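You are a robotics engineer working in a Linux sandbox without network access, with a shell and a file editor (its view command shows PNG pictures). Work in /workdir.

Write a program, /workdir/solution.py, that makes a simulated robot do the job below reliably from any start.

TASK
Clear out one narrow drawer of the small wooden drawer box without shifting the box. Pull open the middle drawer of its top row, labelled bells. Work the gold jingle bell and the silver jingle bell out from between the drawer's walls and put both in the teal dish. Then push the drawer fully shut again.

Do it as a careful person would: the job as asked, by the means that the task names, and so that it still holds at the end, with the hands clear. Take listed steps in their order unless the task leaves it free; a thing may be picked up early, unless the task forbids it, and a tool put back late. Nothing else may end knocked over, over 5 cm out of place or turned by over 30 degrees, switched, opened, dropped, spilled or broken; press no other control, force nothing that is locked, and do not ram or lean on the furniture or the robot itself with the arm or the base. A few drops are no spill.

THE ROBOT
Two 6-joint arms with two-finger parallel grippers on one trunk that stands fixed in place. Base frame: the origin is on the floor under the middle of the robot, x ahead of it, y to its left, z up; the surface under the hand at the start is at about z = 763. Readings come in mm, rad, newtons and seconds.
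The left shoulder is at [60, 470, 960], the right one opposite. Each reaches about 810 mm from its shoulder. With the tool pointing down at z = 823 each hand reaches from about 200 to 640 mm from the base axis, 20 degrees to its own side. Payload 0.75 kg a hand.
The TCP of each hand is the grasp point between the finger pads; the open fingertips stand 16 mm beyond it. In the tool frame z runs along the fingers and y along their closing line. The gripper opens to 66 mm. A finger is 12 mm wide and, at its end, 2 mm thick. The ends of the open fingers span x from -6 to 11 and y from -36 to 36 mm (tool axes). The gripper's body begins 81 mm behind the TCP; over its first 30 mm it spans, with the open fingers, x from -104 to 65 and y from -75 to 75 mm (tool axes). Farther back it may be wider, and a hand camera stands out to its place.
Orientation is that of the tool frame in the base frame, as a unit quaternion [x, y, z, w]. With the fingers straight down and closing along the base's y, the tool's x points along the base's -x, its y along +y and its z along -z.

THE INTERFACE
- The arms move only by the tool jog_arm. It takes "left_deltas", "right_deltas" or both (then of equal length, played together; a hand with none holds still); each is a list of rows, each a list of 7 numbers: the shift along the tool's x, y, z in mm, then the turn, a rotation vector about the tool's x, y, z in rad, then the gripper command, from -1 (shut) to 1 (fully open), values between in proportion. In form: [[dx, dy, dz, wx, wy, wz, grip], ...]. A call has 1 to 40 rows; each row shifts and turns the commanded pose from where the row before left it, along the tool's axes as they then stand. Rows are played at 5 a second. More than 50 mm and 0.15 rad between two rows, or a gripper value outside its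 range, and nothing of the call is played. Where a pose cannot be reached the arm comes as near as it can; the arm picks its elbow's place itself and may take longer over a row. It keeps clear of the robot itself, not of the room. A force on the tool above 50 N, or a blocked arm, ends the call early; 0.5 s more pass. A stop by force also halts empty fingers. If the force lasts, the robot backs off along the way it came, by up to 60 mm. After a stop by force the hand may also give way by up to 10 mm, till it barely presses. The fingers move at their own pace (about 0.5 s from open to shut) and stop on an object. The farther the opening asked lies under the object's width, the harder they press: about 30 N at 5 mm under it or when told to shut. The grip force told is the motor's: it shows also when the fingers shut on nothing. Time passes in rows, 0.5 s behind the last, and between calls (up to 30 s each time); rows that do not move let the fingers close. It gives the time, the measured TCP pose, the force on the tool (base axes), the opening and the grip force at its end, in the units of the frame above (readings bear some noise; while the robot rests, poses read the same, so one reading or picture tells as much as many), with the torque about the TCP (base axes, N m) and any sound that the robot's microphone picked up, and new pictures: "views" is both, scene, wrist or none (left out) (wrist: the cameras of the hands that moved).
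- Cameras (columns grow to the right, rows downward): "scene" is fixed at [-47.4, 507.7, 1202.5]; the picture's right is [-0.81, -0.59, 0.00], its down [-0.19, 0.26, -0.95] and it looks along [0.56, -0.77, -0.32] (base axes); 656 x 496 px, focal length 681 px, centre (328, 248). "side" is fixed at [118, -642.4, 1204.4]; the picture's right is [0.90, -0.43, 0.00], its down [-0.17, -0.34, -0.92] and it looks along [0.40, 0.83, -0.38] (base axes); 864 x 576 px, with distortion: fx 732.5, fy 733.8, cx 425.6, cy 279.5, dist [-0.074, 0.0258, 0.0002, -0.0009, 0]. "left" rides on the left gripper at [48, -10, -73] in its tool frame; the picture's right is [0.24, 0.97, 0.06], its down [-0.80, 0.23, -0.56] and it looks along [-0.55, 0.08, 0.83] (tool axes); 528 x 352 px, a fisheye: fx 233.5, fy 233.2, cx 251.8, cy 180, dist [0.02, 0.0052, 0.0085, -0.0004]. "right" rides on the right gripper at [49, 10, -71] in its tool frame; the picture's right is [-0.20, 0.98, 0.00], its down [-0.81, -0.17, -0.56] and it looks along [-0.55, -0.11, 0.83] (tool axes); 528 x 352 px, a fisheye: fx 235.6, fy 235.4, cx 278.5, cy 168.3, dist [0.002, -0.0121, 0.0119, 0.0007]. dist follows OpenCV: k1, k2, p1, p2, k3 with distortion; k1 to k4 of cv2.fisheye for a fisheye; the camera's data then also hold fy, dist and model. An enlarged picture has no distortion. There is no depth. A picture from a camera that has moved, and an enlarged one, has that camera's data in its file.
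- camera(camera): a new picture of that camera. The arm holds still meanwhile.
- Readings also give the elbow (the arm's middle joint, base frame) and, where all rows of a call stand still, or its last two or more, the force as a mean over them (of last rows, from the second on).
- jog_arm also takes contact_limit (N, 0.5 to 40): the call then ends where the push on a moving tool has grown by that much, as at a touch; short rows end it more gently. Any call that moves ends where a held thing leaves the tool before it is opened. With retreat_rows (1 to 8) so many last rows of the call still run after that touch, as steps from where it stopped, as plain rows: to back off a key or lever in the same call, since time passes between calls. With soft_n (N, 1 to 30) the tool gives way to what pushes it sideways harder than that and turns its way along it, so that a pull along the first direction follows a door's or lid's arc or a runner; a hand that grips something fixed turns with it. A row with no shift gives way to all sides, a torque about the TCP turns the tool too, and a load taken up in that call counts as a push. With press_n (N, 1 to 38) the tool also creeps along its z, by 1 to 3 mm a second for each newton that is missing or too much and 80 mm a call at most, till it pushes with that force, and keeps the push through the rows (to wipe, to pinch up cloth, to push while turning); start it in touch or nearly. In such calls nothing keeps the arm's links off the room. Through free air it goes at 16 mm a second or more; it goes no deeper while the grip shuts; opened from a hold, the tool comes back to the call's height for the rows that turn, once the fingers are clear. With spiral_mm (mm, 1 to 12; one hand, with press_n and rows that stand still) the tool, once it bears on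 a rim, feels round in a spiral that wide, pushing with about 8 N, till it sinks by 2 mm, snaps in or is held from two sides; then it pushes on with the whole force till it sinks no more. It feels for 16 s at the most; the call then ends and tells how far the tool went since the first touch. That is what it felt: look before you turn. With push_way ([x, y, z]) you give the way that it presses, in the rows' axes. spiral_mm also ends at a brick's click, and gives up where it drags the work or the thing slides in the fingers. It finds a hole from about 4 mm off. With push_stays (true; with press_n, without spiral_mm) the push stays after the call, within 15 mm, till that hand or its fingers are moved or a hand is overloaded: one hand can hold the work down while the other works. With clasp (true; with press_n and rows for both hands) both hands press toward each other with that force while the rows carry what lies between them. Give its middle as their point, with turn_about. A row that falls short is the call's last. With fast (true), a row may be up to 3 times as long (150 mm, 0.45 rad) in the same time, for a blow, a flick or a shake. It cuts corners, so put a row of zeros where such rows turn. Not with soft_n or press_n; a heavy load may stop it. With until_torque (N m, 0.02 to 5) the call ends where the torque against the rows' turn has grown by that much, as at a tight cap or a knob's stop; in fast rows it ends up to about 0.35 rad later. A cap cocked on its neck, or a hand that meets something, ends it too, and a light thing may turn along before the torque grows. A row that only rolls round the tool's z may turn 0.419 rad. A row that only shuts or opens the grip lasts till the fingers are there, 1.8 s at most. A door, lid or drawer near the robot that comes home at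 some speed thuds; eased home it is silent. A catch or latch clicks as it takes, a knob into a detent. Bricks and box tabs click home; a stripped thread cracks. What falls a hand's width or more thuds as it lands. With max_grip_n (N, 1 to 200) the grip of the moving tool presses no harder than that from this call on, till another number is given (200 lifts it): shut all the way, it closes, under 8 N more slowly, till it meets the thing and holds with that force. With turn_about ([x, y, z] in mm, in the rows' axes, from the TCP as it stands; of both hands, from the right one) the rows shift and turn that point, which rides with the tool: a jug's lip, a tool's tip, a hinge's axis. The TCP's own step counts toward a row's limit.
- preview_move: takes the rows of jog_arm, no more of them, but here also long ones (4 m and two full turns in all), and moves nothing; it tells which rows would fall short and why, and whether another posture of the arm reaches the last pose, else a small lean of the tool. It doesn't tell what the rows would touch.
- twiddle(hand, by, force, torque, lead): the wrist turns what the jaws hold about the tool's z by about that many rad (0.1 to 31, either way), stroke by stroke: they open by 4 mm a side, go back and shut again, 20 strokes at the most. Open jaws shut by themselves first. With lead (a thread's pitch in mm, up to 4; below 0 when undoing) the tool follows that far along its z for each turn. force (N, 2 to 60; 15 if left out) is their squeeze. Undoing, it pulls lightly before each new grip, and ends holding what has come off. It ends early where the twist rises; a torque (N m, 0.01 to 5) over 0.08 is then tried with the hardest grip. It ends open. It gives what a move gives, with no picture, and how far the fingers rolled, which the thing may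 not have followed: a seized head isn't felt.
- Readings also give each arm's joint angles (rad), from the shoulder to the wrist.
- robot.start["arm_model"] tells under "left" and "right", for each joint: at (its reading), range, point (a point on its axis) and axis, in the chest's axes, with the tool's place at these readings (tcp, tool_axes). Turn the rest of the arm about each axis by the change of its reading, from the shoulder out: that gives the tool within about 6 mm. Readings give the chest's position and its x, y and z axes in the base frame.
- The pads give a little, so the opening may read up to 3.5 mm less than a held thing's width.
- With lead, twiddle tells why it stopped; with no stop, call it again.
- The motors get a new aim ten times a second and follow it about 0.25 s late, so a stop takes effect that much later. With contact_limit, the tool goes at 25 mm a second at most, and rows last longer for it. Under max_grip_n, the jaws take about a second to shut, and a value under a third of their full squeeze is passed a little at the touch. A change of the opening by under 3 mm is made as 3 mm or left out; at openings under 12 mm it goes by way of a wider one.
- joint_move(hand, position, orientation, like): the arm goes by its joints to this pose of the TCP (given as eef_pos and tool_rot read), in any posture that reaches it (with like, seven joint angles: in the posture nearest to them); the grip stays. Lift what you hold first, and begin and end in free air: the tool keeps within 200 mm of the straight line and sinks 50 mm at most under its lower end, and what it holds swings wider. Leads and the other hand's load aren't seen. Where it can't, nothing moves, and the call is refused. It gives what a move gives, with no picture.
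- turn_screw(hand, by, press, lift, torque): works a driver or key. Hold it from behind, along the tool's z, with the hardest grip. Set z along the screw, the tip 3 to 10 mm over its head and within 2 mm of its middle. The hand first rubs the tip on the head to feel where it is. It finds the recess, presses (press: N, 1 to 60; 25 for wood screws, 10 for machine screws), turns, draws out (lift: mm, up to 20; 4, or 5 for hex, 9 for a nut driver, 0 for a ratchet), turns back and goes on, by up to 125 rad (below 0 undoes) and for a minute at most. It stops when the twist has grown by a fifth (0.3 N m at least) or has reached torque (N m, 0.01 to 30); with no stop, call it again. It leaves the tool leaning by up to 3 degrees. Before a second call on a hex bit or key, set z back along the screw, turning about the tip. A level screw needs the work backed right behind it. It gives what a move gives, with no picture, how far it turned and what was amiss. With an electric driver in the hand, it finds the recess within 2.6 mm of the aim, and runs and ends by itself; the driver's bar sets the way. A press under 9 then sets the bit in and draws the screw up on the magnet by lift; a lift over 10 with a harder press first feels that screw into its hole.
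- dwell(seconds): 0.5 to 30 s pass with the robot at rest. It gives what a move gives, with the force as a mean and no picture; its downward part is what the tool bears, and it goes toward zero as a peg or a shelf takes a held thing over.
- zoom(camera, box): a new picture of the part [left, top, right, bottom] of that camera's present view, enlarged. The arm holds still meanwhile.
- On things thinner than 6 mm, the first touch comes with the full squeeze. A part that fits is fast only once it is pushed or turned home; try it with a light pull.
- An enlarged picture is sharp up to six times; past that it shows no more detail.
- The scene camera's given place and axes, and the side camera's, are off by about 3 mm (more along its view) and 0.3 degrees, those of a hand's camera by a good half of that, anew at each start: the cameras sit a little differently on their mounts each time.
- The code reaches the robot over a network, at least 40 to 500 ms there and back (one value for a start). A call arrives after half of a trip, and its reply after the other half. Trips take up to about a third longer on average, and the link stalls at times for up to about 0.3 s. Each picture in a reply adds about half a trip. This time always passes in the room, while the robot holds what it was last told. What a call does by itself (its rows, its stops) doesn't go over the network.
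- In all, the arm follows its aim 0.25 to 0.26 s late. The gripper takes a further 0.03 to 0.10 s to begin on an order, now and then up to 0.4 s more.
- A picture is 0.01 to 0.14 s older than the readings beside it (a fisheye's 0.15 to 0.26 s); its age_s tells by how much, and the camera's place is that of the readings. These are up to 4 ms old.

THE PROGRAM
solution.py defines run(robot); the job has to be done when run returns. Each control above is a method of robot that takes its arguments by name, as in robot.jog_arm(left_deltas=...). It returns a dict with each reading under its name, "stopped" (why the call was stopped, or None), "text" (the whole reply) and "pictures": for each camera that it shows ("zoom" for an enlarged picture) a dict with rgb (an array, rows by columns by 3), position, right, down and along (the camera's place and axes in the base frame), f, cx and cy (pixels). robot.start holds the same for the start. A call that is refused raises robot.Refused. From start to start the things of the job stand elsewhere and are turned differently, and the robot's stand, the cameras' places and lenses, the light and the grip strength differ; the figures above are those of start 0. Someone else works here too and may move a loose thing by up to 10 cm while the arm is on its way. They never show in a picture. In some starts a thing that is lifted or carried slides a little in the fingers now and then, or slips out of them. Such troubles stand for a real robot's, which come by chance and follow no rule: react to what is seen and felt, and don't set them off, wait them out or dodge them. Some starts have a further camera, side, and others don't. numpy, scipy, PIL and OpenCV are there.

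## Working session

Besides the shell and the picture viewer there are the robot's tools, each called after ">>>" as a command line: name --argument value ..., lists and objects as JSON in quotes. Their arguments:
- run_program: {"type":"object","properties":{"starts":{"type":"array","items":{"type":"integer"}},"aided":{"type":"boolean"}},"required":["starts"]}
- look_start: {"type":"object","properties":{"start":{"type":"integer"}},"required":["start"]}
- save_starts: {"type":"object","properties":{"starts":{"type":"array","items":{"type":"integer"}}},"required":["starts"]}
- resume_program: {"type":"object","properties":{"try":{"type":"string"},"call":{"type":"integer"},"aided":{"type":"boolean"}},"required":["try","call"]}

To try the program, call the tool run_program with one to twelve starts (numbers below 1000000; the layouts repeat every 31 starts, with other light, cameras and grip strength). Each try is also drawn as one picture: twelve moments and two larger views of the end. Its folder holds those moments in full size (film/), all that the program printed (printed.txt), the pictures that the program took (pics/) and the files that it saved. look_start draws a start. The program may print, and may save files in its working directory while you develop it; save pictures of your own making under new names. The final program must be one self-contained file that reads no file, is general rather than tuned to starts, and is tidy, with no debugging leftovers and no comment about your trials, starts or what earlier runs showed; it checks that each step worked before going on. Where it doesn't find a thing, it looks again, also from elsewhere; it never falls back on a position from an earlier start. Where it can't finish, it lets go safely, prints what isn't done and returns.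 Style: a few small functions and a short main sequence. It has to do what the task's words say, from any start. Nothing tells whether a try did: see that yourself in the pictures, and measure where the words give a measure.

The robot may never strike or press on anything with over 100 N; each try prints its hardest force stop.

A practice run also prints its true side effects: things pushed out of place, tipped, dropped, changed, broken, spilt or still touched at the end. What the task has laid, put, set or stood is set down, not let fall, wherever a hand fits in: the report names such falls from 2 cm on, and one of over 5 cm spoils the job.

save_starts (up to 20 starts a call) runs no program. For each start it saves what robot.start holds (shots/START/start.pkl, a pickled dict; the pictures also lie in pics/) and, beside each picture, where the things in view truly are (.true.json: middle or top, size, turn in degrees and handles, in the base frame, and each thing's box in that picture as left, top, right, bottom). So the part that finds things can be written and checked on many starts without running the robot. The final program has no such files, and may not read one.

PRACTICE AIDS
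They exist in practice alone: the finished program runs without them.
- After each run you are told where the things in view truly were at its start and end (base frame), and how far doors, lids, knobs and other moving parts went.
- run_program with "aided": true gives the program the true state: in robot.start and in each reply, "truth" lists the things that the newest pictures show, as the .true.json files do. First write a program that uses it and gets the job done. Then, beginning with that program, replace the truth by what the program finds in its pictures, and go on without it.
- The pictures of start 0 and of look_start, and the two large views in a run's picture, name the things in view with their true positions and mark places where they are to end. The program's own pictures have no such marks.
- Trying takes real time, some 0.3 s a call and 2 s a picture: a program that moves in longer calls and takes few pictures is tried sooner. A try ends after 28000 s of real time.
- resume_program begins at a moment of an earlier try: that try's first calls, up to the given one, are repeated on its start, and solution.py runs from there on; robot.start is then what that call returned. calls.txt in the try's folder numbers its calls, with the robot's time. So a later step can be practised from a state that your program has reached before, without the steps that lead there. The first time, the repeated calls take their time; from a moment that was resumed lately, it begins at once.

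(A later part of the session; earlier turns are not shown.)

```bash
cd /workdir && sed -n 1,420p solution.py
```

```text
"""Open the drawer labelled bells, put both jingle bells into the teal dish, shut the drawer.

Each hand first looks at the six drawer labels from several sides and so learns where the box
stands and by how much its own joint readings and camera place are off. One hand then steadies the
box while the other works the knob. Each bell is taken by the hand that has most room for it.

Places are in mm in the box frame unless said otherwise: the origin is where the knob meets the
front of the shut drawer, x points into the box, y to the left and z up.
"""
import itertools
from collections import namedtuple
from contextlib import contextmanager

import cv2
import numpy as np
from numpy.linalg import inv, norm
from scipy.ndimage import map_coordinates, maximum_filter
from scipy.optimize import differential_evolution, least_squares
from scipy.signal import fftconvolve
from scipy.spatial.transform import Rotation

LABEL = np.array([50.3, 14.5])
PITCH = np.array([93.33, 61.0])
LABELS = np.array([[0, column * PITCH[0], 22 - row * PITCH[1]] for row in (0, 1) for column in (1, 0, -1)])
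BELLS_LABEL = 1
TABLE_Z, BOX_TOP, TRAVEL_Z = -85.0, 43.0, 64.0
KNOB_HEIGHT = 763 - TABLE_Z
KNOB = np.array([-15.0, 0, 0])
FULL_SLIDE, AJAR_SLIDE = 95.0, 20.0
DRAWER_HALF_WIDTH, DRAWER_DEPTH, FRONT_THICKNESS = 40.4, 128.0, 4.0
FLOOR_Z, WALL_TOP, FRONT_TOP = -14.0, 30.0, 35.0
BELL_WAIST = 7.0
DISH_FLOOR, DISH_HEIGHT = 4.5, 26.0

STEADYING_PUSH, HARDEST_PUSH, STIFF_DRAG, TIPPING_MOMENT = 9.0, 13.5, 3.0, 380.0
LEAST_MERIT, CRAMPED_MERIT, PASSING_MERIT = -18.0, -10.0, -5.0
FULL_GAP = 66.0
FINGERTIP = np.array([3.2, 0, 16])
ARM_LENGTH, HAND_LENGTH = 605.8, 200.0
HAND_GIVE = 3.0  # mm for each newton
JOINT_STIFFNESS = np.array([70e3, 155e3, 160e3, 20e3, 40e3, 20e3])
# How far (rad) each joint's command has to lead against friction and weight when it goes down or up,
# with the wrist 500 mm out from the shoulder, and what each further mm adds.
JOINT_LEAD = np.array([[-2.5, -43, -15, -2, -4, -3.5], [2, -2, -0.5, 2, 4, 1]]) / 1e3
LEAD_PER_MM = np.array([[0, -92, 18, 0, 0, 0], [0, -27, -4, 0, 0, 0]]) / 1e6


class Unfinished(Exception):
    """A step of the job could not be done."""


# ---------------------------------------------------------------- geometry

def unit(v):
    return v / norm(v, axis=-1, keepdims=True)


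def apart(one, other):
    """The distance between two places as seen from above."""
    return np.hypot(one[0] - other[0], one[1] - other[1])


def grid(*axes):
    return np.stack(np.meshgrid(*axes, indexing="ij"), axis=-1).reshape(-1, len(axes))


def pose(rotation, position):
    matrix = np.eye(4)
    matrix[:3, :3], matrix[:3, 3] = rotation, position
    return matrix


def apply(frame, points):
    return np.asarray(points, float) @ frame[:3, :3].T + frame[:3, 3]


def shifted(frame, by):
    return pose(frame[:3, :3], frame[:3, 3] + by)


def backed(tool, mm):
    return shifted(tool, -mm * tool[:3, 2])


def holding(axes, point, place):
    """The tool pose with these axes that has a point of the tool at a place."""
    return pose(axes, place - axes @ point)


def nudge(step):
    """The pose that a shift and a rotation vector stand for."""
    return pose(Rotation.from_rotvec(step[3:6]).as_matrix(), step[:3])


def between(first, second):
    """The shift and rotation vector that lead from one pose to another, in the first one's axes."""
    change = inv(first) @ second
    return np.r_[change[:3, 3], Rotation.from_matrix(change[:3, :3]).as_rotvec()]


def stages(first, second, count):
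    change = between(first, second)
    return [first @ nudge(change * (i + 1) / count) for i in range(count)]


def turn(axes, *degrees):
    return Rotation.from_euler(axes, np.transpose(degrees), degrees=True).as_matrix()


def attitude(pitch=0, lean=0, roll=0, heading=0):
    """Tool axes: fingers down, then swung toward the heading by pitch, to its left by lean, and rolled."""
    return turn("XYZ", 0, 0, heading) @ turn("XYZ", lean, 180 - pitch, roll)


class View:
    """A picture with its lens model. Points are in the camera's frame."""

    def __init__(self, picture):
        self.rgb = picture["rgb"].astype(np.float32)
        self.focal = np.array([picture["f"], picture.get("fy", picture["f"])])
        self.centre = np.array([picture["cx"], picture["cy"]]) - 0.5
        axes = np.array([picture["right"], picture["down"], picture["along"]]).T
        self.told = pose(Rotation.from_matrix(axes).as_matrix(), picture["position"])
        k = picture.get("dist")
        if picture.get("model") == "fisheye":
            self.angles = a = np.linspace(0, 1.6, 1500)
            radii = a * (1 + k[0] * a**2 + k[1] * a**4 + k[2] * a**6 + k[3] * a**8)
        else:
            self.angles = np.linspace(0, 1.5, 1500)
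            r = np.tan(self.angles)
            radii = r if k is None else r * (1 + k[0] * r**2 + k[1] * r**4 + k[4] * r**6)
        self.radii = np.maximum.accumulate(radii)

    def pixels(self, points):
        off_axis = np.hypot(points[..., 0], points[..., 1]) + 1e-9
        radius = np.interp(np.arctan2(off_axis, points[..., 2]), self.angles, self.radii)
        return points[..., :2] * (radius / off_axis)[..., None] * self.focal + self.centre

    def rays(self, pixels):
        flat = (np.asarray(pixels, float) - self.centre) / self.focal
        radius = norm(flat, axis=-1, keepdims=True) + 1e-9
        angle = np.interp(radius, self.radii, self.angles)
        return np.concatenate([flat * np.sin(angle) / radius, np.cos(angle)], axis=-1)

    def sample(self, points):
        """The colours at a two-dimensional array of points; black outside the picture."""
        return cv2.remap(self.rgb, self.pixels(points).astype(np.float32), None, cv2.INTER_LINEAR)


# ---------------------------------------------------------------- seeing the box

def pale_patches(view):
    """Outlines, as rays, of convex patches that are less yellow than the wood round them."""
    rgb = cv2.GaussianBlur(view.rgb, (0, 0), 0.8)
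    paleness = np.log((rgb[..., 2] + 8) / (rgb[..., 0] + 8))
    lit = cv2.morphologyEx(rgb[..., 2], cv2.MORPH_CLOSE, np.ones((3, 3))) > 40
    patches = []
    for level in np.arange(-0.7, 0.15, 0.05):
        mask = ((paleness > level) & lit).astype(np.uint8)
        for contour in cv2.findContours(mask, cv2.RETR_LIST, cv2.CHAIN_APPROX_SIMPLE)[0]:
            area = -cv2.contourArea(contour, oriented=True)
            if 25 < area < 30000 and area > 0.75 * cv2.contourArea(hull := cv2.convexHull(contour)[:, 0]):
                patches.append(view.rays(hull + 0.5 * unit(hull - hull.mean(0))))
    return patches


def label_sightings(patches, facing):
    """Middles of the patches that have a label's shape if the box has these axes; ranged by width."""
    middles = []
    for rays in (patch @ facing for patch in patches):
        if rays[:, 0].min() > 0.15:
            m = cv2.moments((1000 * rays[:, 1:] / rays[:, :1]).astype(np.float32))
            width, height = np.sqrt(12 * np.array([m["mu20"], m["mu02"]]) / m["m00"])
            if 2.2 < width / height < 5 and m["mu11"] ** 2 < 0.36 * m["mu20"] * m["mu02"]:
                middles.append(np.array([1000, m["m10"] / m["m00"], m["m01"] / m["m00"]]) * LABEL[0] / width)
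    return np.reshape(middles, (-1, 3))


def find_labels(view, facings):
    """The box's rough pose in the camera's frame, and which labels show; facings are axes to try."""
    patches, best = pale_patches(view), (1.5, None, np.zeros(6, bool), None)
    for facing in facings:
        seen = label_sightings(patches, facing)
        for middle, label in itertools.product(seen, LABELS):
            scale = middle[0] / seen[:, :1]
            misfit = norm((LABELS - label + middle)[:, None] - seen * scale, axis=2) + 60 * abs(np.log(scale.T))
            support = np.clip(1 - (misfit.min(1) / 30) ** 2, 0, 1)
            if support.sum() > best[0]:
                best = (support.sum(), pose(facing, facing @ (middle - label)), support > 0,
                        unit(seen[misfit.argmin(1)]) @ facing.T)
    _, box, shown, rays = best
    if box is None:
        return None, shown

    def errors(step):
        off = unit(apply(box @ nudge(step), LABELS[shown])) - rays[shown]
        return np.r_[off.ravel() / 0.004, step / [100, 100, 100, 0.06, 0.06, 0.2]]

    return box @ nudge(least_squares(errors, np.zeros(6), loss="soft_l1").x), shown


def label_edges(middles):
    """Points on the outlines of labels, with the outline's direction and the outward one."""
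    marks = [([0, y, side], [0, 1, 0], [0, 0, side]) for y in np.linspace(-0.88, 0.88, 10) for side in (1, -1)]
    marks += [([0, side, z], [0, 0, 1], [0, side, 0]) for z in np.linspace(-0.6, 0.6, 4) for side in (1, -1)]
    spots, along, outward = np.tile(np.array(marks, float), (len(middles), 1, 1)).transpose(1, 0, 2)
    return np.repeat(middles, len(marks), axis=0) + spots * np.r_[0, LABEL / 2], along, outward


def trace_edges(view, frame, edges, reach, channel=2):
    """Where the picture darkens outward within reach pixels of each edge: pixel, normal, found."""
    points, along, outward = edges
    at = view.pixels(apply(frame, points))
    tangent = unit(view.pixels(apply(frame, points + along)) - at + 1e-9)
    normal = np.c_[-tangent[:, 1], tangent[:, 0]]
    normal *= np.sign(np.sum(normal * (view.pixels(apply(frame, points + outward)) - at), axis=1))[:, None]
    steps = np.arange(-reach - 1, reach + 1.01, 0.25)
    lines = at[:, None] + steps[:, None] * normal[:, None]
    profile = np.mean([map_coordinates(view.rgb[..., channel], (lines + side * tangent[:, None]).T[::-1],
                                       order=1, cval=np.nan).T for side in (-1, 0, 1)], axis=0)
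    drop = np.nan_to_num(profile[:, :-8] - profile[:, 8:])
    index, top = drop.argmax(1), drop.max(1)
    found = (top > 8) & (top > 0.15 * profile[np.arange(len(at)), index]) & (index % (drop.shape[1] - 1) > 0)
    near = abs(np.arange(drop.shape[1]) - index[:, None]) <= 6
    weight = np.clip(drop - 0.7 * top[:, None], 0, None) * near + 1e-9
    return at + (weight @ steps[4:-4] / weight.sum(1))[:, None] * normal, normal, found


def fit_labels(view, box):
    """Fit the box's pose to the labels of the other drawers: edge points that agree, pose, covariance."""
    edges = label_edges(np.delete(LABELS, BELLS_LABEL, axis=0))
    for reach in (4, 2.5, 2):
        pixels, normal, found = trace_edges(view, box, edges, reach)

        def errors(step):
            off = np.sum((view.pixels(apply(nudge(step) @ box, edges[0])) - pixels) * normal, axis=1)
            return np.r_[off[found] / 0.3, step / [30, 30, 30, 0.1, 0.1, 0.1]]

        fit = least_squares(errors, np.zeros(6), loss="soft_l1", x_scale=[1, 1, 1, 0.005, 0.005, 0.005])
        box = nudge(fit.x) @ box
    return np.sum(abs(fit.fun[:-6]) < 1.7), box, 4 * inv(fit.jac.T @ fit.jac)


def label_slide(view, box):
    """How far the drawer is out, going by its label; None if the label does not show."""
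    slides = np.arange(-4, 100, 0.1)
    points, _, outward = label_edges(LABELS[[BELLS_LABEL]])
    inner, outer = (view.sample(apply(box, points + side * outward - slides[:, None, None] * [1, 0, 0]))[..., 2]
                    for side in (-1.2, 1.2))
    contrast = np.mean((inner - outer) / (np.median(inner, axis=1).max() + 1), axis=1)
    weight = np.clip(contrast - 0.8 * contrast.max(), 0, None) * (abs(slides - slides[contrast.argmax()]) < 3)
    return weight @ slides / weight.sum() if contrast.max() > 0.12 else None


def fingertip_shift(view, mount):
    """How many pixels the shut fingertips show from where this camera mount puts them, or None."""
    along = np.repeat([[0.2, 0.443, -1], [0.2, -0.443, -1]], 10, axis=0)
    points = np.repeat([[8.4, 0.5, 16], [8.4, -0.5, 16]], 10, axis=0) + along * np.tile(np.r_[3:33:10j], 2)[:, None]
    pixels, normal, found = trace_edges(view, inv(mount), (points, along, np.array([-1, 0, 0])), 16, channel=0)
    off = np.sum((pixels - view.pixels(apply(inv(mount), points))) * normal, axis=1)
    shift = least_squares(lambda s: (normal @ s - off) * found, np.zeros(2), loss="soft_l1", f_scale=0.3).x
    agree = found & (abs(normal @ shift - off) < 1.5)
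    return shift if agree.reshape(2, -1).sum(1).min() >= 7 else None


# ---------------------------------------------------------------- seeing the bells and the dish

def top_view(view, camera, middle, span, grain):
    """The picture laid on the level plane through middle: the plane's points and their colours."""
    steps = np.arange(-span, span, grain)
    points = middle + grid(steps, steps, [0]).reshape(len(steps), len(steps), 3)
    return points, view.sample(apply(inv(camera), points))


def edge_field(colours):
    """Edges as complex numbers, at twice the gradient's angle and of size near 1 where they are clear."""
    logs = np.log(cv2.GaussianBlur(colours, (0, 0), 1.2) + 20)
    layers = logs.mean(2), logs[..., 0] - logs[..., 2]
    edges = sum((np.gradient(layer, axis=0) + 1j * np.gradient(layer, axis=1)) ** 2 for layer in layers)
    return edges / (abs(edges) + 6 * np.median(abs(edges[colours.any(2)])) + 1e-9)


def ring_fit(edges, radius, grain, blur):
    """For each point, the share of the circle round it that edges run along."""
    steps = grain * np.arange(-int(1.3 * radius / grain) - 4, int(1.3 * radius / grain) + 5)
    offsets = steps[:, None] + 1j * steps
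    ring = np.exp(-((abs(offsets) - radius) / blur) ** 2 - 2j * np.angle(offsets))
    return fftconvolve(edges, ring / abs(ring).sum(), "same").real


def glint(colours, size):
    """For each point, 1 where the brightness round it varies as on polished metal, and less as in a shadow."""
    brightness = np.log(cv2.GaussianBlur(colours, (0, 0), 1.2) + 8).mean(2)
    variance = cv2.blur(brightness**2, (size, size)) - cv2.blur(brightness, (size, size)) ** 2
    return np.clip(variance / 0.04, 0, 1) ** 0.25


def bell_sightings(view, camera, middle, span, grain=0.25):
    """What glints and has a bell's waist, shoulder and stub near middle, as rows x, y, z, radius, likeness."""
    radii, fits = np.arange(7, 10.6, 0.25), 0
    for height, share, weight in ((10.4, 0.19, 0.2), (5.3, 0.7, 0.5), (0, 1, 1)):
        points, colours = top_view(view, camera, middle + [0, 0, height], span, grain)
        edges = edge_field(colours)
        fits += weight * np.array([ring_fit(edges, share * radius, grain, 0.45) for radius in radii])
    likeness = fits.max(0)
    peaks = (likeness == maximum_filter(likeness, int(18 / grain))) & (likeness > 0.25)
    likeness *= glint(colours, int(8 / grain))
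    return np.c_[points[peaks], radii[fits.argmax(0)[peaks]], likeness[peaks]]


def dish_sighting(view, camera, middle, radii=range(42, 54)):
    """The teal disc with one of these radii near middle, as x, y, z, radius; None if none shows."""
    points, colours = top_view(view, camera, np.r_[middle[:2], TABLE_Z + DISH_HEIGHT], 250, 1.0)
    red, green, blue = np.log(cv2.GaussianBlur(colours, (0, 0), 1.0) + 8).transpose(2, 0, 1)
    teal = np.clip((np.minimum(green - red, blue - red + 0.2) - 0.08) / 0.15, 0, 1)
    soft = cv2.GaussianBlur(teal, (0, 0), 1.5)
    edges = (np.gradient(soft, axis=0) + 1j * np.gradient(soft, axis=1)) ** 2
    fits = np.array([ring_fit(edges / (abs(edges) + 0.003), radius, 1.0, 2.0) for radius in radii])
    fits *= cv2.blur(teal, (60, 60)) > 0.3
    size, row, column = np.unravel_index(fits.argmax(), fits.shape)
    return np.r_[points[row, column], radii[size]] if fits.max() > 0.3 else None


# ---------------------------------------------------------------- the arm

class Chain:
    """The arm's kinematics in the base frame."""

    def __init__(self, start, side):
        model, chest = start["arm_model"][side], pose(np.array(start["chest axes"]).T, start["chest position"])
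        self.moving = np.ptp(model["range"], axis=1) > 0
        self.limits = (np.array(model["range"])[self.moving] + [0.08, -0.08]).T
        self.home = np.array(model["at"])[self.moving]
        self.points = apply(chest, model["point"])[self.moving]
        self.axes = unit(np.array(model["axis"])[self.moving] @ chest[:3, :3].T)
        self.tool = chest @ pose(Rotation.from_matrix(np.array(model["tool_axes"]).T).as_matrix(), model["tcp"])
        self.shoulder = self.points[1]

    def links(self, joints):
        turns = Rotation.from_rotvec(self.axes * (joints - self.home)[:, None]).as_matrix()
        return list(itertools.accumulate((pose(r, p - r @ p) for r, p in zip(turns, self.points)), np.matmul))

    def forward(self, joints):
        return self.links(joints)[-1] @ self.tool

    def effect(self, joints):
        """The tool's pose, and how each joint shifts and turns it (turns scaled by the hand's length)."""
        links = self.links(joints)
        tool = links[-1] @ self.tool
        axes = np.array([link[:3, :3] @ axis for link, axis in zip(links, self.axes)])
        levers = tool[:3, 3] - [apply(link, point) for link, point in zip(links, self.points)]
        return tool, np.hstack([np.cross(axes, levers), HAND_LENGTH * axes])

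    def solve(self, goal, joints):
        """Joint angles for a tool pose, found from the given ones, and the remaining miss."""
        for _ in range(60):
            tool, effect = self.effect(joints)
            twist = Rotation.from_matrix(goal[:3, :3] @ tool[:3, :3].T).as_rotvec()
            miss = np.r_[goal[:3, 3] - tool[:3, 3], HAND_LENGTH * twist]
            if norm(miss) < 0.02:
                break
            step = np.linalg.solve(effect @ effect.T + 25 * np.eye(6), effect @ miss)
            joints = np.clip(joints + step * min(1, 0.3 / abs(step).max()), *self.limits)
        return joints, norm(miss)

    def stretch(self, tool):
        """The way from the shoulder to the wrist."""
        return apply(tool, [0, 0, -HAND_LENGTH]) - self.shoulder

    def posture(self, goal):
        """Joint angles for a tool pose with the wrist bent downward, or None if it is out of reach."""
        if norm(self.stretch(goal)) < ARM_LENGTH - 2:
            for roll in (0, 2, -2):
                joints, miss = self.solve(goal, np.r_[self.home[:5], roll])
                if miss < 0.1 and joints[4] > 0.25 and abs(joints[3]) < 2:
                    return joints
        return None


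class Calibration:
    """A Kalman estimate of the box's place (4 numbers), the joints' zeros (6) and the camera's mount (6)."""

    def __init__(self, chain, told_mount, box):
        self.chain, self.told_mount = chain, told_mount
        self.state = np.r_[box[:3, 3], np.arctan2(box[1, 0], box[0, 0]), np.zeros(12)]
        self.cov = np.diag(np.r_[40, 40, 40, 0.2, 0.025, 0.01, 0.015, [0.05] * 3, 2.5, 2.5, 5, [0.003] * 3] ** 2)

    def parts(self, state=None):
        state = self.state if state is None else state
        return nudge(np.r_[state[:3], 0, 0, state[3]]), state[4:10], self.told_mount @ nudge(state[10:])

    def camera(self, joints, state=None):
        box, zeros, mount = self.parts(state)
        return inv(box) @ self.chain.forward(joints + zeros) @ mount

    def loosen_box(self, mm):
        self.cov[:4, :4] += np.diag([mm, mm, 0, mm / 150]) ** 2

    def weigh(self, errors):
        """The state and covariance after a measurement, and how surprising it was."""
        spread = np.linalg.cholesky(self.cov)
        fit = least_squares(lambda z: np.r_[z, errors(self.state + spread @ z)], np.zeros(16), method="lm")
        return self.state + spread @ fit.x, spread @ inv(fit.jac.T @ fit.jac) @ spread.T, 2 * fit.cost

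    def add_box(self, joints, seen, cov):
        """Take in the box's pose as the camera saw it, unless that contradicts what is known."""
        whiten = inv(np.linalg.cholesky(cov + np.diag([0.4] * 3 + [0.002] * 3) ** 2))
        state, cov, surprise = self.weigh(lambda s: whiten @ between(inv(seen), self.camera(joints, s)))
        if surprise < 40:
            self.state, self.cov = state, cov
        return surprise < 40

    def add_fingertips(self, view):
        def tip(state):
            return view.pixels(apply(inv(self.parts(state)[2]), [12, 0, -2]))

        shift = fingertip_shift(view, self.parts()[2])
        if shift is not None:
            seen = tip(self.state) + shift
            self.state, self.cov, _ = self.weigh(lambda s: (tip(s) - seen) / [0.7, 2.0])
```

```bash
cd /workdir && sed -n 420,800p solution.py
```

```text
            self.state, self.cov, _ = self.weigh(lambda s: (tip(s) - seen) / [0.7, 2.0])


class Hand:
    """One arm with its gripper and camera."""

    def __init__(self, robot, side):
        self.robot, self.side, self.reply = robot, side, robot.start
        self.chain, self.outward = Chain(robot.start, side), 1 if side == "left" else -1
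        self.view = View(robot.start["pictures"][side])
        self.fit = Calibration(self.chain, inv(self.told()) @ self.view.told, np.eye(4))
        self.lead, self.strain = JOINT_LEAD.copy(), np.zeros(6)
        self.aim, self.doubt, self.gap = self.resting_aim(), 0.0, FULL_GAP
        self.parked, self.other = False, None

    def reading(self, name):
        return np.array(self.reply[f"{self.side}_{name}"], float)

    def told(self):
        return pose(Rotation.from_quat(self.reading("tool_rot")).as_matrix(), self.reading("eef_pos"))

    def joints(self):
        return self.chain.solve(self.told(), self.reading("joint angles")[self.chain.moving])[0]

    def resting_aim(self):
        """A guess at the commanded pose, from the arm's weight and the load that its shoulder shows."""
        joints, lead = self.joints(), 0.75 * self.leads(self.told())
        axis = self.chain.effect(joints)[1][1, 3:] / HAND_LENGTH
        lead[1] += np.cross(self.reading("ft_force"), self.chain.stretch(self.told())) @ axis / JOINT_STIFFNESS[1]
        return self.chain.forward(joints + lead)

    def leads(self, tool, way=np.zeros(6)):
        """How far each joint's command has to lead at a pose, when the joints come there by these ways."""
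        both = self.lead + LEAD_PER_MM * (norm(self.chain.stretch(tool)[:2]) - 500)
        return np.select([way < 0, way > 0], both, both.mean(0))

    def camera(self):
        return self.fit.camera(self.joints())

    def mount(self):
        return self.fit.parts()[2]

    def tool(self):
        return self.camera() @ inv(self.mount())

    def shoulder(self):
        return apply(inv(self.fit.parts()[0]), self.chain.shoulder)

    def reaches(self, goal):
        return self.chain.posture(self.fit.parts()[0] @ goal) is not None

    def play(self, aims):
        """Command these poses (base frame, as the motors read them) in turn. False if that was cut short."""
        path = [self.aim]
        for aim in aims:
            change = between(path[-1], aim)
            path += stages(path[-1], aim, int(max(norm(change[:3]) / 48, norm(change[3:]) / 0.145)) + 1)
        for first in range(0, len(path) - 1, 40):
            legs = list(zip(path[first:], path[first + 1:first + 41]))
            rows = [[*between(*leg).tolist(), 2 * self.gap / FULL_GAP - 1] for leg in legs]
            self.reply = self.other.reply = self.robot.jog_arm(**{f"{self.side}_deltas": rows})
            self.aim = legs[-1][1]
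            if self.reply["stopped"]:
                for hand in (self, self.other):
                    hand.aim, hand.doubt, hand.strain = hand.resting_aim(), 1.0, np.zeros(6)
                return False
            if "out of reach" in self.reply["text"]:
                self.doubt = 1.0
                return False
        return True

    def move(self, goal, step=25.0, push=None):
        """Take the TCP straight to a pose, by step mm a row, leading each joint by its friction.

        In touch with something, push is the force (N) that the tool is to end with.
        """
        box, zeros, _ = self.fit.parts()
        goal, first = box @ goal, self.joints() + zeros
        last, origin = self.chain.posture(goal), self.chain.forward(first)[:3, 3]
        if last is None:
            raise Unfinished(f"the {self.side} hand does not reach far enough")
        force = np.zeros(3) if push is None else box[:3, :3] @ push
        before, self.strain = self.strain, self.chain.effect(last)[1][:, :3] @ force / JOINT_STIFFNESS
        count = 1 + int(max(norm(goal[:3, 3] - origin) / step, abs(last - first).max() / 0.12,
                            abs(self.strain - before).max() / 0.012))
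        joints, way, aims = first, np.zeros(6), []
        for share in np.arange(1, count + 1) / count:
            blend = first + share * (last - first)
            target = pose(self.chain.forward(blend)[:3, :3], origin + share * (goal[:3, 3] - origin))
            following = self.chain.solve(target, blend)[0]
            urge = (following - joints) * count + np.clip(self.strain - before, -0.01, 0.01)
            way = np.where(abs(urge) > 0.0015, np.sign(urge), way)
            joints, lead = following, self.leads(target, way)
            aims.append(self.chain.forward(joints - zeros + lead + before + share * (self.strain - before)))
        arrived, self.parked = self.play(aims + aims[-1:]), False
        reached = self.joints() + zeros
        if arrived and push is None:
            self.learn(first, last, reached, way)
        return arrived

    def press(self, touch, force):
        """Stay in touch at a pose and change the force (N) with which the tool bears down."""
        box, zeros, _ = self.fit.parts()
        joints = self.chain.solve(box @ touch, self.joints() + zeros)[0]
        tool, effect = self.chain.effect(joints)
        self.strain = effect[:, :3] @ box[:3, :3] @ force / JOINT_STIFFNESS
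        way = force[2] * np.array([0, -1, 1, 0, 0, 0])  # shoulder down, elbow outward
        aim = self.chain.forward(joints - zeros + self.leads(tool, way) + self.strain)
        return self.play(stages(self.aim, aim, 4) + [aim])

    def learn(self, first, last, reached, way):
        """Mend the joints' leads by a move's miss and, in free air after a stop, the guess at the commanded pose."""
        moved = way * (reached - first) > 0.005
        self.lead += 0.15 * (1 - self.doubt) * np.clip(last - reached, -0.006, 0.006) * moved * [way < 0, way > 0]
        if moved[1] and self.tool()[2, 3] > BOX_TOP + 10:
            self.aim = self.aim @ nudge(self.doubt * between(self.chain.forward(last), self.chain.forward(reached)))
            self.doubt /= 1 + self.doubt

    def settle(self, goal, step=25.0, within=(1.0, 1.0, 1.5)):
        """Move, then correct until the TCP is as near as asked along each axis. False if it is held up."""
        aim, far_off = goal, 0
        for gain in (0.3, 0.7, 0.7, 0.7, 0):
            if far_off == 2 or not self.move(aim, step):
                return False
            miss = (self.tool() - goal)[:3, 3]
            excess = norm(np.maximum(abs(miss) - within, 0))
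            aim, far_off = shifted(aim, -gain * np.clip(miss, -2, 2)), far_off + 1 if excess > 3 else 0
            if excess == 0 or not self.reaches(aim):
                break
        return not far_off

    def grip(self, gap):
        self.gap = float(gap)
        self.play([self.aim] * 2)
        return self.reading("finger_gap")

    def picture(self):
        self.view = View(self.robot.camera(camera=self.side)["pictures"][self.side])
        return self.view

    def close_up(self, points):
        """An enlarged picture that takes in these points."""
        pixels = self.view.pixels(apply(inv(self.camera()), points))
        size = np.array(self.view.rgb.shape[1::-1])
        low = np.clip(pixels.min(0), 0, size - 40)
        high = np.clip(pixels.max(0), low + 40, size)
        reply = self.robot.zoom(camera=self.side, box=[int(v) for v in (*low, *high)])
        return View(reply["pictures"]["zoom"])

    def sight_box(self):
        """Take a picture and refine the calibration by it. Gives the box's pose in the camera's frame, or None."""
        view, expected = self.picture(), inv(self.camera())
        guesses = [expected]
        found, shown = find_labels(view, [expected[:3, :3]])
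        if shown.sum() >= 5:
            guesses.append(found)
        elif found is not None:
            slip = np.round(between(found, expected)[1:3] / PITCH) * PITCH
            guesses.append(found @ pose(np.eye(3), [0, *slip]))
        agreeing, box, cov = max((fit_labels(view, guess) for guess in guesses), key=lambda fit: fit[0])
        taken = agreeing >= 40 and self.fit.add_box(self.joints(), box, cov)
        if agreeing >= 70 and not taken:
            self.fit.loosen_box(50)
            taken = self.fit.add_box(self.joints(), box, cov)
        if self.reading("finger_gap") < 0.5:
            self.fit.add_fingertips(view)
        return box if taken else None

    def face(self, eye, target, roll=0):
        """Take the camera to eye, with the target showing beside the fingertips. False if out of reach."""
        way = unit(np.subtract(target, eye))
        lean, pitch = np.degrees([np.arcsin(way[1]), np.arctan2(way[0], -way[2])])
        axes = turn("YX", -pitch, lean) @ turn("YZY", 180, roll, 10)
        goal = pose(axes, eye - axes @ self.mount()[:3, 3])
        return self.reaches(goal) and self.take_turn().move(goal, 35)

    def own_side(self, x, y, z):
        """A place whose y counts toward this hand's side."""
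        return np.array([x, y * self.outward, z], float)

    def heading(self, place):
        """The direction from the shoulder to a place, in degrees."""
        x, y, _ = place - self.shoulder()
        return np.degrees(np.arctan2(y, x))

    def rise(self):
        """Back out along the fingers to the height at which the hand travels."""
        tool = self.tool()
        if tool[2, 3] < BOX_TOP:
            self.move(backed(tool, 25), 8)
            self.move(shifted(backed(tool, 25), [0, 0, TRAVEL_Z - tool[2, 3]]), 12)

    def park(self):
        rest = inv(self.fit.parts()[0]) @ pose(attitude(), self.own_side(280, 420, 1050))
        self.parked = self.parked or self.move(rest, 40)

    def take_turn(self):
        self.other.park()
        return self


# ---------------------------------------------------------------- finding room for the hand

Scene = namedtuple("Scene", "slide dish bells")
Plan = namedtuple("Plan", "merit hand tool hover point bell gap scene")


def finger_outline():
    """Points on the edges of one shut finger and of the last stretch of its path."""
    back = np.arange(0, 82, 3)
    edges = np.interp(back, [0, 65], [-1.5, -26.2]), np.interp(back, [0, 54, 64], [8.2, 19, 29])
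    faces = 0 * back, np.interp(back, [0, 60], [0.6, 27])
    return np.vstack([np.c_[x, y, FINGERTIP[2] - back] for x in edges for y in faces])


def body_outline():
    """Points round the gripper's rail, camera and bracket and round their path."""
    rail = [[x, y, z] for x, z in ((19, -73), (-17, -73), (-34, -89)) for y in np.r_[-75:75:23j]]
    return np.vstack([rail, grid([-34, -6, 21], [-75, 75], np.r_[-85:-140:5j]),
                      grid([36, 68], np.r_[-32:32:5j], np.r_[-63:-135:6j]),
                      [[x, y, -124 - 0.3 * x] for x in range(-104, -35, 6) for y in (-25, 0, 25)],
                      grid([-109], np.r_[-25:25:4j], np.r_[-110:-175:5j])])


def clearance(points, scene):
    """How far points lie outside the box, the knobs, the open drawer, the dish's wall and the bells."""
    x, y, z = np.moveaxis(points, -1, 0)
    side, front, dish = DRAWER_HALF_WIDTH, -scene.slide, scene.dish
    blocks = [(-0.5, 136, -143, 143, FRONT_TOP + 1, BOX_TOP),
              (-0.5, 136, side, 143, -200, BOX_TOP),
              (front + DRAWER_DEPTH, 136, -143, 143, -200, BOX_TOP),
              (-21, 0, 84, 103, -10, 10),
              (-21, 0, 84, 103, -69, -52),
              (front - 21, front, -14, 14, -200, 10),
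              (front - 10, front + FRONT_THICKNESS, -side, side + 4, -200, FRONT_TOP),
              (front, 0, side, side + 14, -20, WALL_TOP),
              (front, 136, -side, side, -200, FLOOR_Z - 12)]
    spaces = []
    for near, far, inner, outer, low, top in blocks:
        over = np.maximum(low - z, z - top - 1)
        spaces.append(np.max([near - x, x - far, inner - abs(y), abs(y) - outer, np.minimum(over, 5 * over)], axis=0))
    beyond, above = np.hypot(x - dish[0], y - dish[1]) - dish[3], z - dish[2]
    spaces.append(np.max([above - 3, beyond - 3, 0.8 * (0.7 * above - beyond - 2)], axis=0))
    return np.min(spaces + [norm(points - bell[:3], axis=-1) - bell[3] for bell in scene.bells], axis=0)


def arm_discomfort(wrists, axes):
    """A penalty for wrist places (from the shoulder) and tool axes that are near or past the arm's limits."""
    stretch, elbow_axis = norm(wrists, axis=1), unit(np.cross([0, 0, 1], wrists))
    droop = np.arccos(np.minimum(stretch / ARM_LENGTH, 1))[:, None]
    forearm = np.cos(droop) * unit(wrists) + np.sin(droop) * np.cross(elbow_axis, unit(wrists))
    wrist_axis = np.cross(forearm, axes[..., 2])
    excess = [0.05 * (stretch - ARM_LENGTH + 20), stretch - ARM_LENGTH + 7,
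              100 * (0.35 - np.sum(wrist_axis * elbow_axis, axis=1)),
              100 * (-0.4 - np.sum(forearm * axes[..., 2], axis=1)),
              300 * (-0.94 - np.sum(unit(wrist_axis) * axes[..., 1], axis=1))]
    return np.maximum(excess, 0).sum(0)


def plan_reach(hand, bell, scene, held=None, spread=0):
    """The best way to have the fingers round a bell (x, y, z, radius); with a radius of 0 they are shut.

    That is to take it there or, if it is held by an earlier plan, to set it down about spread mm from there.
    """
    heading, shoulder = hand.heading(bell[:3]), hand.shoulder()
    lowest = bell[2] - BELL_WAIST + (3 if spread else 0.5)
    finger, body = finger_outline(), body_outline()
    outline = np.vstack([finger, finger * [1, -1, 1]])
    opening = np.repeat([[0, 0.5, 0], [0, -0.5, 0]], len(finger), axis=0)
    upright, hold = [0, 0, -1], FINGERTIP + [[-3.5, 0, -6.5], [3.5, 0, 2]]
    if held is not None:
        load = held.point + bell[3] * unit(grid([-1, 0, 1], [-1, 0, 1], [-0.5, 0.5]))
        outline, opening = np.vstack([outline, load]), np.vstack([opening, 0 * load])
        upright, hold = held.tool[2, :3], np.array([held.point] * 2)

    def poses(choices):
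        """The choices are pitch, lean, roll, the point of hold (3), a shift aside (3) and the spare opening."""
        axes, point, aside = attitude(*choices[:3], heading), choices[3:6].T, choices[6:9].T
        place = bell[:3] + aside - np.einsum("nij,nj->ni", axes, point)
        way_out = np.array([0, 0, 1]) if spread else axes[..., 2] / axes[:, 2, 2:]
        gap = (2 * bell[3] + choices[9]) * (bell[3] > 0)
        return axes, point, aside, gap, place, place + way_out * (TRAVEL_Z - bell[2])

    def cost(choices):
        axes, point, aside, gap, place, hover = poses(choices)
        points = (outline + gap[:, None, None] * opening) @ axes.transpose(0, 2, 1) + place[:, None]
        across, _, short = (point - FINGERTIP).T
        shallow = short + bell[3] * abs(axes[:, 2, 1])
        poor_hold = 0.15 * across**2 + 0.06 * (shallow + 6.5) ** 2 + 3 * np.maximum(shallow - 2, 0)
        room = clearance(points, scene).min(1)
        body_room = clearance(body @ axes.transpose(0, 2, 1) + place[:, None], scene).min(1)
        return (np.logaddexp(0, (4 - room) / 1.5) * 1.5 + np.minimum(room, 0) ** 2 * 0.25
                + np.maximum(14 - body_room, 0) * 0.15 + np.maximum(2 - body_room, 0) * 2
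                + np.maximum(lowest - points[..., 2].min(1), 0) * 2
                + norm(axes[:, 2] - upright, axis=1) * 2
                + (poor_hold + 0.02 * (11 - choices[9]) ** 2) * (held is None)
                + abs(norm(aside[:, :2], axis=1) - spread) * 0.15 + aside[:, 2] * 0.4
                + sum(arm_discomfort(at - HAND_LENGTH * axes[..., 2] - shoulder, axes) for at in (place, hover)))

    def best_plan(roll):
        asides = spread * np.array([[-1.2, 1.2], [-1.2, 1.2], [0, 0.4]])
        bounds = [(-35, 55), (-45, 45), (roll, roll + 90), *hold.T, *asides, (5.5, 11)]
        best = differential_evolution(cost, bounds, strategy="randtobest1bin", popsize=14, maxiter=100, seed=0,
                                      polish=False, vectorized=True, updating="deferred")
        axes, point, _, gap, place, hover = (part[0] for part in poses(best.x[:, None]))
        tool, hover = pose(axes, place), pose(axes, hover)
        merit = -best.fun if hand.reaches(tool) and hand.reaches(hover) else -99
        return Plan(merit, hand, tool, hover, point, bell, gap, scene)

    return max(map(best_plan, (-180, -90, 0, 90)), key=lambda plan: plan.merit)


# ---------------------------------------------------------------- the box and its drawer

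Steadying = namedtuple("Steadying", "hand touch")


def find_box(left, right):
    """Look along the table until the box shows. Gives its rough pose in the base frame."""
    for x, y, hand in itertools.product((450, 560, 360), (40, 280, 520, 760), (left, right)):
        if hand.face(hand.own_side(220, y + 30, KNOB_HEIGHT + 170), hand.own_side(x, y, KNOB_HEIGHT)):
            view, camera = hand.picture(), hand.camera()
            box, shown = find_labels(view, [camera[:3, :3].T @ turn("XYZ", 0, 0, yaw) for yaw in (0, -20, 20)])
            if shown.sum() >= 5:
                agreeing, box, _ = fit_labels(view, box)
                if agreeing >= 50:
                    return camera @ box
    raise Unfinished("the drawer box is nowhere to be seen")


def survey(hand, box):
    """Calibrate a hand on the box's labels, seen from several sides. False if too few sides showed."""
    hand.fit, hand.gap, sightings = Calibration(hand.chain, hand.fit.told_mount, box), 0.0, 0
    for *eye, roll in ((-220, 70, 150, 0), (-160, 150, 120, 0), (-210, 60, 70, 30), (-200, 0, 70, 0),
                       (-180, -60, 130, -30), (-140, 20, 180, -50), (-170, 90, 130, -40), (-130, 50, 170, -100)):
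        if hand.face(hand.own_side(*eye), [0, 0, -8], roll * hand.outward):
            sightings += hand.sight_box() is not None
    return sightings >= 3


def look_at_drawer(hand, expected):
    """Look where the box stands now. Gives how far the drawer is out, or None if that does not show."""
    for x, y, z in ((-130, 10, 150), (-170, 40, 170), (-150, 110, 140), (-230, 0, 130), (-200, 160, 130)):
        if hand.face(hand.own_side(x - expected, y, z), [-expected / 2, 0, 0]):
            box = hand.sight_box()
            if box is not None and (slide := label_slide(hand.view, box)) is not None:
                return slide
    return None


def steadying_touch(hand):
    """A pose with the fingertips on the box's top and the arm well bent, or None if the hand does not reach."""
    touches = []
    for x, y, tilt in (90, 60, 42), (70, 80, 42), (45, 100, 42), (45, 100, 50):
        spot = hand.own_side(x, y, BOX_TOP + 3)
        touches.append(holding(attitude(tilt, heading=hand.heading(spot)), FINGERTIP, spot))
    return min((touch for touch in touches if hand.reaches(shifted(touch, [10, 0, 30]))), default=None,
               key=lambda touch: max(norm(backed(touch, HAND_LENGTH)[:3, 3] - hand.shoulder()), ARM_LENGTH - 45))


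@contextmanager
def box_steadied(helpers):
    """Meanwhile a helping hand, if one reaches, presses on the box's top. Gives that hand and its pose, or None."""
    touch = steadying_touch(helpers[0]) if helpers else None
    if touch is None:
        yield None
        return
    hand = helpers[0].take_turn()
    hand.gap = 0.0
    hand.settle(backed(touch, 80), within=4)
    hand.move(shifted(touch, [0, 0, 12]), 12)
    hand.move(shifted(touch, [0, 0, 1]), 4)
    try:
        pressing = hand.press(hand.tool(), [1, 0, -STEADYING_PUSH]) and abs((hand.tool() - touch)[2, 3]) < 8
        yield Steadying(hand, hand.tool()) if pressing else None
    finally:
        hand.press(hand.tool(), [0, 0, 0])
        hand.move(shifted(hand.tool(), [0, 0, 20]), 5)
        hand.move(backed(touch, 80))
        hand.park()
```

```bash
cd /workdir && sed -n 800,1140p solution.py
```

```text
class Drawer:
    """The bells drawer: how far it is out and what force it takes to run it. The first hand works the knob."""

    def __init__(self, hands):
        self.hands, self.slide, self.drag = hands, 0.0, 0.0

    def measure(self, expected):
        slides = (look_at_drawer(hand, expected) for hand in self.hands)
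        self.slide = next((slide for slide in slides if slide is not None), None)
        if self.slide is None:
            raise Unfinished("the drawer's label does not show")

    def haul(self, goal, step, force, steadying):
        """Move the knob with a force along x. With no hand on the box, bearing down on the knob holds the box."""
        down = 0 if steadying else min(3 * abs(force), TIPPING_MOMENT / -goal[0, 3], HARDEST_PUSH)
        return self.hands[0].move(goal, step, [force, 0, -down])

    def draw(self, to, steadying):
        """Feel the drag in short legs till the drawer follows the knob, ease it to a slide and let the force off.

        Against a stiff drawer the steadying hand presses harder. If the box creeps all the same, this ends early.
        """
        hand, way, leg, firm = self.hands[0], np.sign(self.slide - to), 7.0, False
        start = hand.tool()
        for _ in range(16):
            if steadying and self.drag > STIFF_DRAG and not firm:
                firm = steadying.hand.press(steadying.touch, [1.5 - 1.5 * way, 0, -HARDEST_PUSH])
                if not firm:
                    break
            crept = (steadying.hand.tool() - steadying.touch)[0, 3] if steadying else 0
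            end = shifted(start, [self.slide - to + crept, 0, 0])
            left = way * (end - hand.tool())[0, 3]
            short = max(left - leg, 10) if left > 14 else 0
            goal, step = shifted(end, [-way * short, 0, 0]), 1 + leg / 15 if short else 0.7
            if abs(crept) > 7 or not self.haul(goal, step, way * self.drag, steadying) or not short:
                break
            lag = way * (goal - hand.tool())[0, 3]
            self.drag = np.clip(self.drag + lag / HAND_GIVE, -1, HARDEST_PUSH)
            leg = 7.0 if lag > 2 else min(3 * leg, 45)
        self.haul(hand.tool(), 1, 0, steadying)

    def work_knob(self, to, steadying):
        """Take the knob, run the drawer to a slide and let go."""
        hand, grasp = self.hands[0], holding(attitude(50), FINGERTIP - [0, 0, 8], KNOB - [self.slide, 0, 0])
        hand.gap = 36.0
        hand.move(shifted(grasp, [-45, 0, 15]))
        hand.move(shifted(grasp, [-15, 0, 3]), 8)
        hand.fit.loosen_box(1)
        hand.sight_box()
        if hand.settle(grasp, 4, (1.5, 0.5, 1.5)) and 6 < hand.grip(0) < 19:
            self.draw(to, steadying)
        hand.grip(36)
        hand.move(shifted(hand.tool(), [-25, 0, 10]), 8)
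        hand.move(shifted(hand.tool(), [0, 0, 90]))

    def run(self, to, within):
        """Pull or push till the drawer is seen to be within so many mm of a slide."""
        self.measure(FULL_SLIDE)
        for beyond in (1.7, 2.0, 2.5, 3.5):
            if abs(self.slide - to) <= within:
                break
            with box_steadied(self.hands[1:]) as steadying:
                self.work_knob(to + np.sign(to - self.slide) * beyond, steadying)
            for hand in self.hands:
                hand.fit.loosen_box(1.5)
            for hand in self.hands[1:]:
                look_at_drawer(hand, to)
            self.measure(to)

    def open(self):
        self.run(FULL_SLIDE - 2.5, 4)
        if self.slide < 80:
            raise Unfinished("the drawer does not open")

    def shut(self):
        self.run(0, 0.8)
        if self.slide > 2:
            raise Unfinished("the drawer is not fully shut")


# ---------------------------------------------------------------- the bells

def views_onto(hands, target):
    """Take a camera to one place after another above the target, and give the hand that is there."""
    for offsets in (((-43, -12), (-43, 22), (-58, 38)), ((-80, 55), (-95, 85))):
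        for hand in sorted(hands, key=lambda hand: norm(hand.shoulder() - target)):
            hand.gap = 0.0 if holds_bell(hand) else FULL_GAP
            for offset in offsets:
                eye = np.r_[target[:2], 0] + hand.own_side(*offset, TRAVEL_Z + 95)
                if hand.face(eye, target, -90 * hand.outward):
                    hand.sight_box()
                    yield hand


def look_for_bells(hands, middle, span, count, sides=6):
    """Up to count bells that show from two sides within span (along x and y) of middle, likeliest first.

    While they are fewer, the hands look from further sides.
    """
    corners = middle + grid([-1, 1], [-1, 1], [0]) * np.r_[np.add(span, 10), 0]
    views, sightings, matches, bells = itertools.islice(views_onto(hands, middle), sides), [], [], []
    while len(bells) < count and (hand := next(views, None)):
        seen = bell_sightings(hand.close_up(corners), hand.camera(), middle, max(span) + 12)
        matches += [(one + other) / 2 for one, other in itertools.product(seen, sightings) if apart(one, other) < 4]
        sightings, bells = [*sightings, *seen], []
        for *bell, likeness in sorted(matches, key=lambda match: -match[4]):
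            inside = np.all(abs(bell[:2] - middle[:2]) < span)
            if likeness > 0.52 and inside and all(apart(bell, other) > 12 for other in bells):
                bells.append(np.array(bell))
    return bells[:count]


def look_for_dish(hands, place):
    views = itertools.islice(views_onto(hands, np.r_[place[:2], TABLE_Z]), 2)
    sightings = (dish_sighting(hand.view, hand.camera(), place) for hand in views)
    return next((dish for dish in sightings if dish is not None), None)


def find_dish(hands, near):
    """Look for the dish, first near a place and then farther round, till it is seen from above."""
    places = sorted(grid([-150, 20], np.r_[-300:301:150]), key=lambda place: apart(place, near))
    for place in [near[:2], *places]:
        dish = look_for_dish(hands, place)
        if dish is not None and apart(dish, place) > 40:
            dish = look_for_dish(hands, dish)
        if dish is not None:
            return dish
    raise Unfinished("the teal dish is nowhere to be seen")


def search_table(hands, dish):
    """Look over the table in front of the box, beginning near the dish, for a bell that has slipped away."""
    places = grid([-75, -185, -295], np.r_[-440:441:110], [TABLE_Z + BELL_WAIST])
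    clear_of_trunk = apply(hands[0].fit.parts()[0], places)[:, 0] > 230
    for place in sorted(places[clear_of_trunk], key=lambda place: apart(place, dish)):
        for bell in look_for_bells(hands, place, (60, 60), 2, sides=2):
            if apart(bell, dish) > dish[3] - 8:
                return bell
    raise Unfinished("a bell is nowhere to be seen")


def in_drawer(slide, depth):
    """Where a bell's waist is that stands so far behind the drawer's front."""
    return np.array([depth - slide, 0, FLOOR_Z + BELL_WAIST])


def in_dish(dish):
    return np.r_[dish[:2], TABLE_Z + DISH_FLOOR + BELL_WAIST]


def passing_place(scene):
    """Where a bell is put down for the other hand, or for a better grasp."""
    return in_drawer(scene.slide, 50) if scene.slide > 80 else np.array([-120, 0, TABLE_Z + BELL_WAIST])


def plan_delivery(grasp, scene):
    return plan_reach(grasp.hand, np.r_[in_dish(scene.dish), grasp.bell[3]], scene, grasp, spread=14)


def choose_grasp(hands, bells, scene):
    """The best of the hands' ways to take one of the bells; a hand that also reaches the dish is preferred."""
    def worth(grasp):
        passing_on = PASSING_MERIT if apart(grasp.bell, passing_place(scene)) > 12 else -99
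        return grasp.merit + max(plan_delivery(grasp, grasp.scene).merit, passing_on) / 2

    grasps = [plan_reach(hand, bell, scene._replace(bells=[other for other in scene.bells if other is not bell]))
              for hand, bell in itertools.product(hands, bells)]
    return max(grasps, key=worth)


def holds_bell(hand):
    return hand.gap == 0 and hand.reading("finger_gap") > 1.5


def short_of(plan, mm):
    return shifted(plan.tool, mm * unit((plan.hover - plan.tool)[:3, 3]))


@contextmanager
def reaching_in(plan):
    """Go in along the fingers and afterwards out again. Gives whether they got all the way.

    The fingers open fully only for the last stretch, so that their wide roots do not land on the walls' tops.
    """
    if plan.merit < LEAST_MERIT:
        raise Unfinished("a bell lies where the fingers do not fit")
    hand = plan.hand.take_turn()
    hand.gap = 0.7 * plan.gap
    hand.move(plan.hover)
    hand.sight_box()
    inside = hand.settle(short_of(plan, 28), 12, 3) and hand.settle(short_of(plan, 12), 5, (1.5, 1.5, 3))
    hand.grip(plan.gap)
    yield inside and hand.settle(plan.tool, 3, 1.5)
    hand.move(short_of(plan, 20), 4)
    hand.settle(plan.hover, 10, 8)


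def cornered(grasp, misses):
    """Whether a bell had better be swept off the drawer's side first; the more misses, the sooner."""
    return grasp.merit < CRAMPED_MERIT + 2 * misses and grasp.bell[2] > FLOOR_Z and abs(grasp.bell[1]) > 12


def sweep_bell(hands, bell, scene):
    """Set shut fingertips between a bell's shoulder and the drawer's side, and sweep the bell toward the middle."""
    inward = np.sign(passing_place(scene) - bell[:3])
    aside = np.clip(DRAWER_HALF_WIDTH - 3 - abs(bell[1]), 4.5, 10)
    spot = np.r_[bell[:3] + [0, -inward[1] * aside, 13 - 0.8 * aside], 0]
    plan = max((plan_reach(hand, spot, scene) for hand in hands), key=lambda plan: plan.merit)
    with reaching_in(plan) as arrived:
        if arrived:
            plan.hand.move(shifted(plan.tool, abs(bell[1]) * inward * [0.12, 0.8, 0] - [0, 0, 3]), 2)


def take_bell(grasp):
    """Close the fingers on a bell and lift it out. True if it is in the hand then."""
    with reaching_in(grasp) as arrived:
        if arrived and not -6 < grasp.hand.grip(0) - 2 * grasp.bell[3] < 3:
            grasp.hand.grip(grasp.gap)
    return holds_bell(grasp.hand)


def carry(hand, goal, step=18):
    """Move on, unless the bell has slipped out. True if it is still in the hand."""
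    if holds_bell(hand):
        hand.move(goal, step)
    return holds_bell(hand)


def set_down(plan):
    hand = plan.hand
    if carry(hand, short_of(plan, 14), 12) and carry(hand, plan.tool, 4):
        hand.grip(plan.gap)
        hand.move(short_of(plan, 20), 5)
    hand.move(plan.hover)


def deliver(grasp):
    """Set the held bell down in the dish, after a look from close above whether that still stands there.

    If this hand does not reach the dish, the bell goes to the passing place, to be taken anew.
    """
    hand, scene = grasp.hand, grasp.scene
    for _ in range(3):
        plan = plan_delivery(grasp, scene)
        if plan.merit < PASSING_MERIT:
            break
        if not (carry(hand, plan.hover) and carry(hand, short_of(plan, 45))):
            return hand.move(plan.hover)
        dish = dish_sighting(hand.picture(), hand.camera(), scene.dish, scene.dish[3:])
        if dish is None and carry(hand, plan.hover):
            dish = find_dish([hand], scene.dish)
            carry(hand, plan.hover)
        if not holds_bell(hand) or apart(dish, scene.dish) < 9:
            return set_down(plan)
        carry(hand, plan.hover)
        shift = (dish - scene.dish) * [1, 1, 0, 0]
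        scene = Scene(scene.slide, dish, [bell + shift * (bell[2] < FLOOR_Z) for bell in scene.bells])
    plan = plan_reach(hand, np.r_[passing_place(scene), grasp.bell[3]], scene, grasp)
    if plan.merit > LEAST_MERIT and carry(hand, plan.hover):
        set_down(plan)


def move_bell(grasp):
    """Take a bell to the dish; if that cannot be done, put it back. False if the fingers miss it."""
    if not take_bell(grasp):
        return False
    try:
        deliver(grasp)
    finally:
        grasp.hand.rise()
        if carry(grasp.hand, grasp.hover):
            set_down(grasp)
    return True


def clear_drawer(drawer):
    """Open the drawer and move bells until both have been lifted and are seen in the dish.

    Before a search of the table the emptied drawer is pushed most of the way in, so that it hides nothing.
    """
    drawer.open()
    hands, dish, lifted, emptied = drawer.hands, in_drawer(drawer.slide, 0), 0, False
    for attempt in range(8):
        dish = find_dish(hands, dish)
        delivered = look_for_bells(hands, in_dish(dish), [dish[3] - 10] * 2, min(lifted, 2))
        if len(delivered) == 2:
            return
        if not emptied:
            drawer.open()
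            bells = look_for_bells(hands, in_drawer(drawer.slide, 66), (58, 36), 2 - len(delivered))
            emptied = not bells
        if emptied:
            drawer.run(AJAR_SLIDE, 8)
            bells = [search_table(hands, dish)]
        grasp = choose_grasp(hands, bells, Scene(drawer.slide, dish, bells + delivered))
        if cornered(grasp, attempt - lifted):
            sweep_bell(hands, grasp.bell, grasp.scene)
        else:
            lifted += move_bell(grasp)
    raise Unfinished("not both bells are in the dish")


# ---------------------------------------------------------------- the job

def ready_hands(left, right):
    """Find the box and calibrate on it. Gives the hands that can work there, the nearer one first."""
    box = find_box(left, right)
    hands = sorted((hand for hand in (left, right) if survey(hand, box)), key=lambda hand: norm(hand.shoulder()))
    if not hands:
        raise Unfinished("the drawer box is out of reach")
    return hands


def withdraw(hand):
    """Let go of what the fingers may still hold and take the hand out of the way."""
    if not hand.parked:
        hand.grip(max(hand.gap, 26))
        hand.rise()
        hand.park()


@contextmanager
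def reported(robot):
    try:
        yield
    except (Unfinished, robot.Refused) as trouble:
        print("Not done:", trouble)


def run(robot):
    left, right = Hand(robot, "left"), Hand(robot, "right")
    left.other, right.other = right, left
    with reported(robot):
        drawer = Drawer(ready_hands(left, right))
        for step in (clear_drawer, Drawer.shut):
            with reported(robot):
                step(drawer)
            for hand in drawer.hands:
                withdraw(hand)
```

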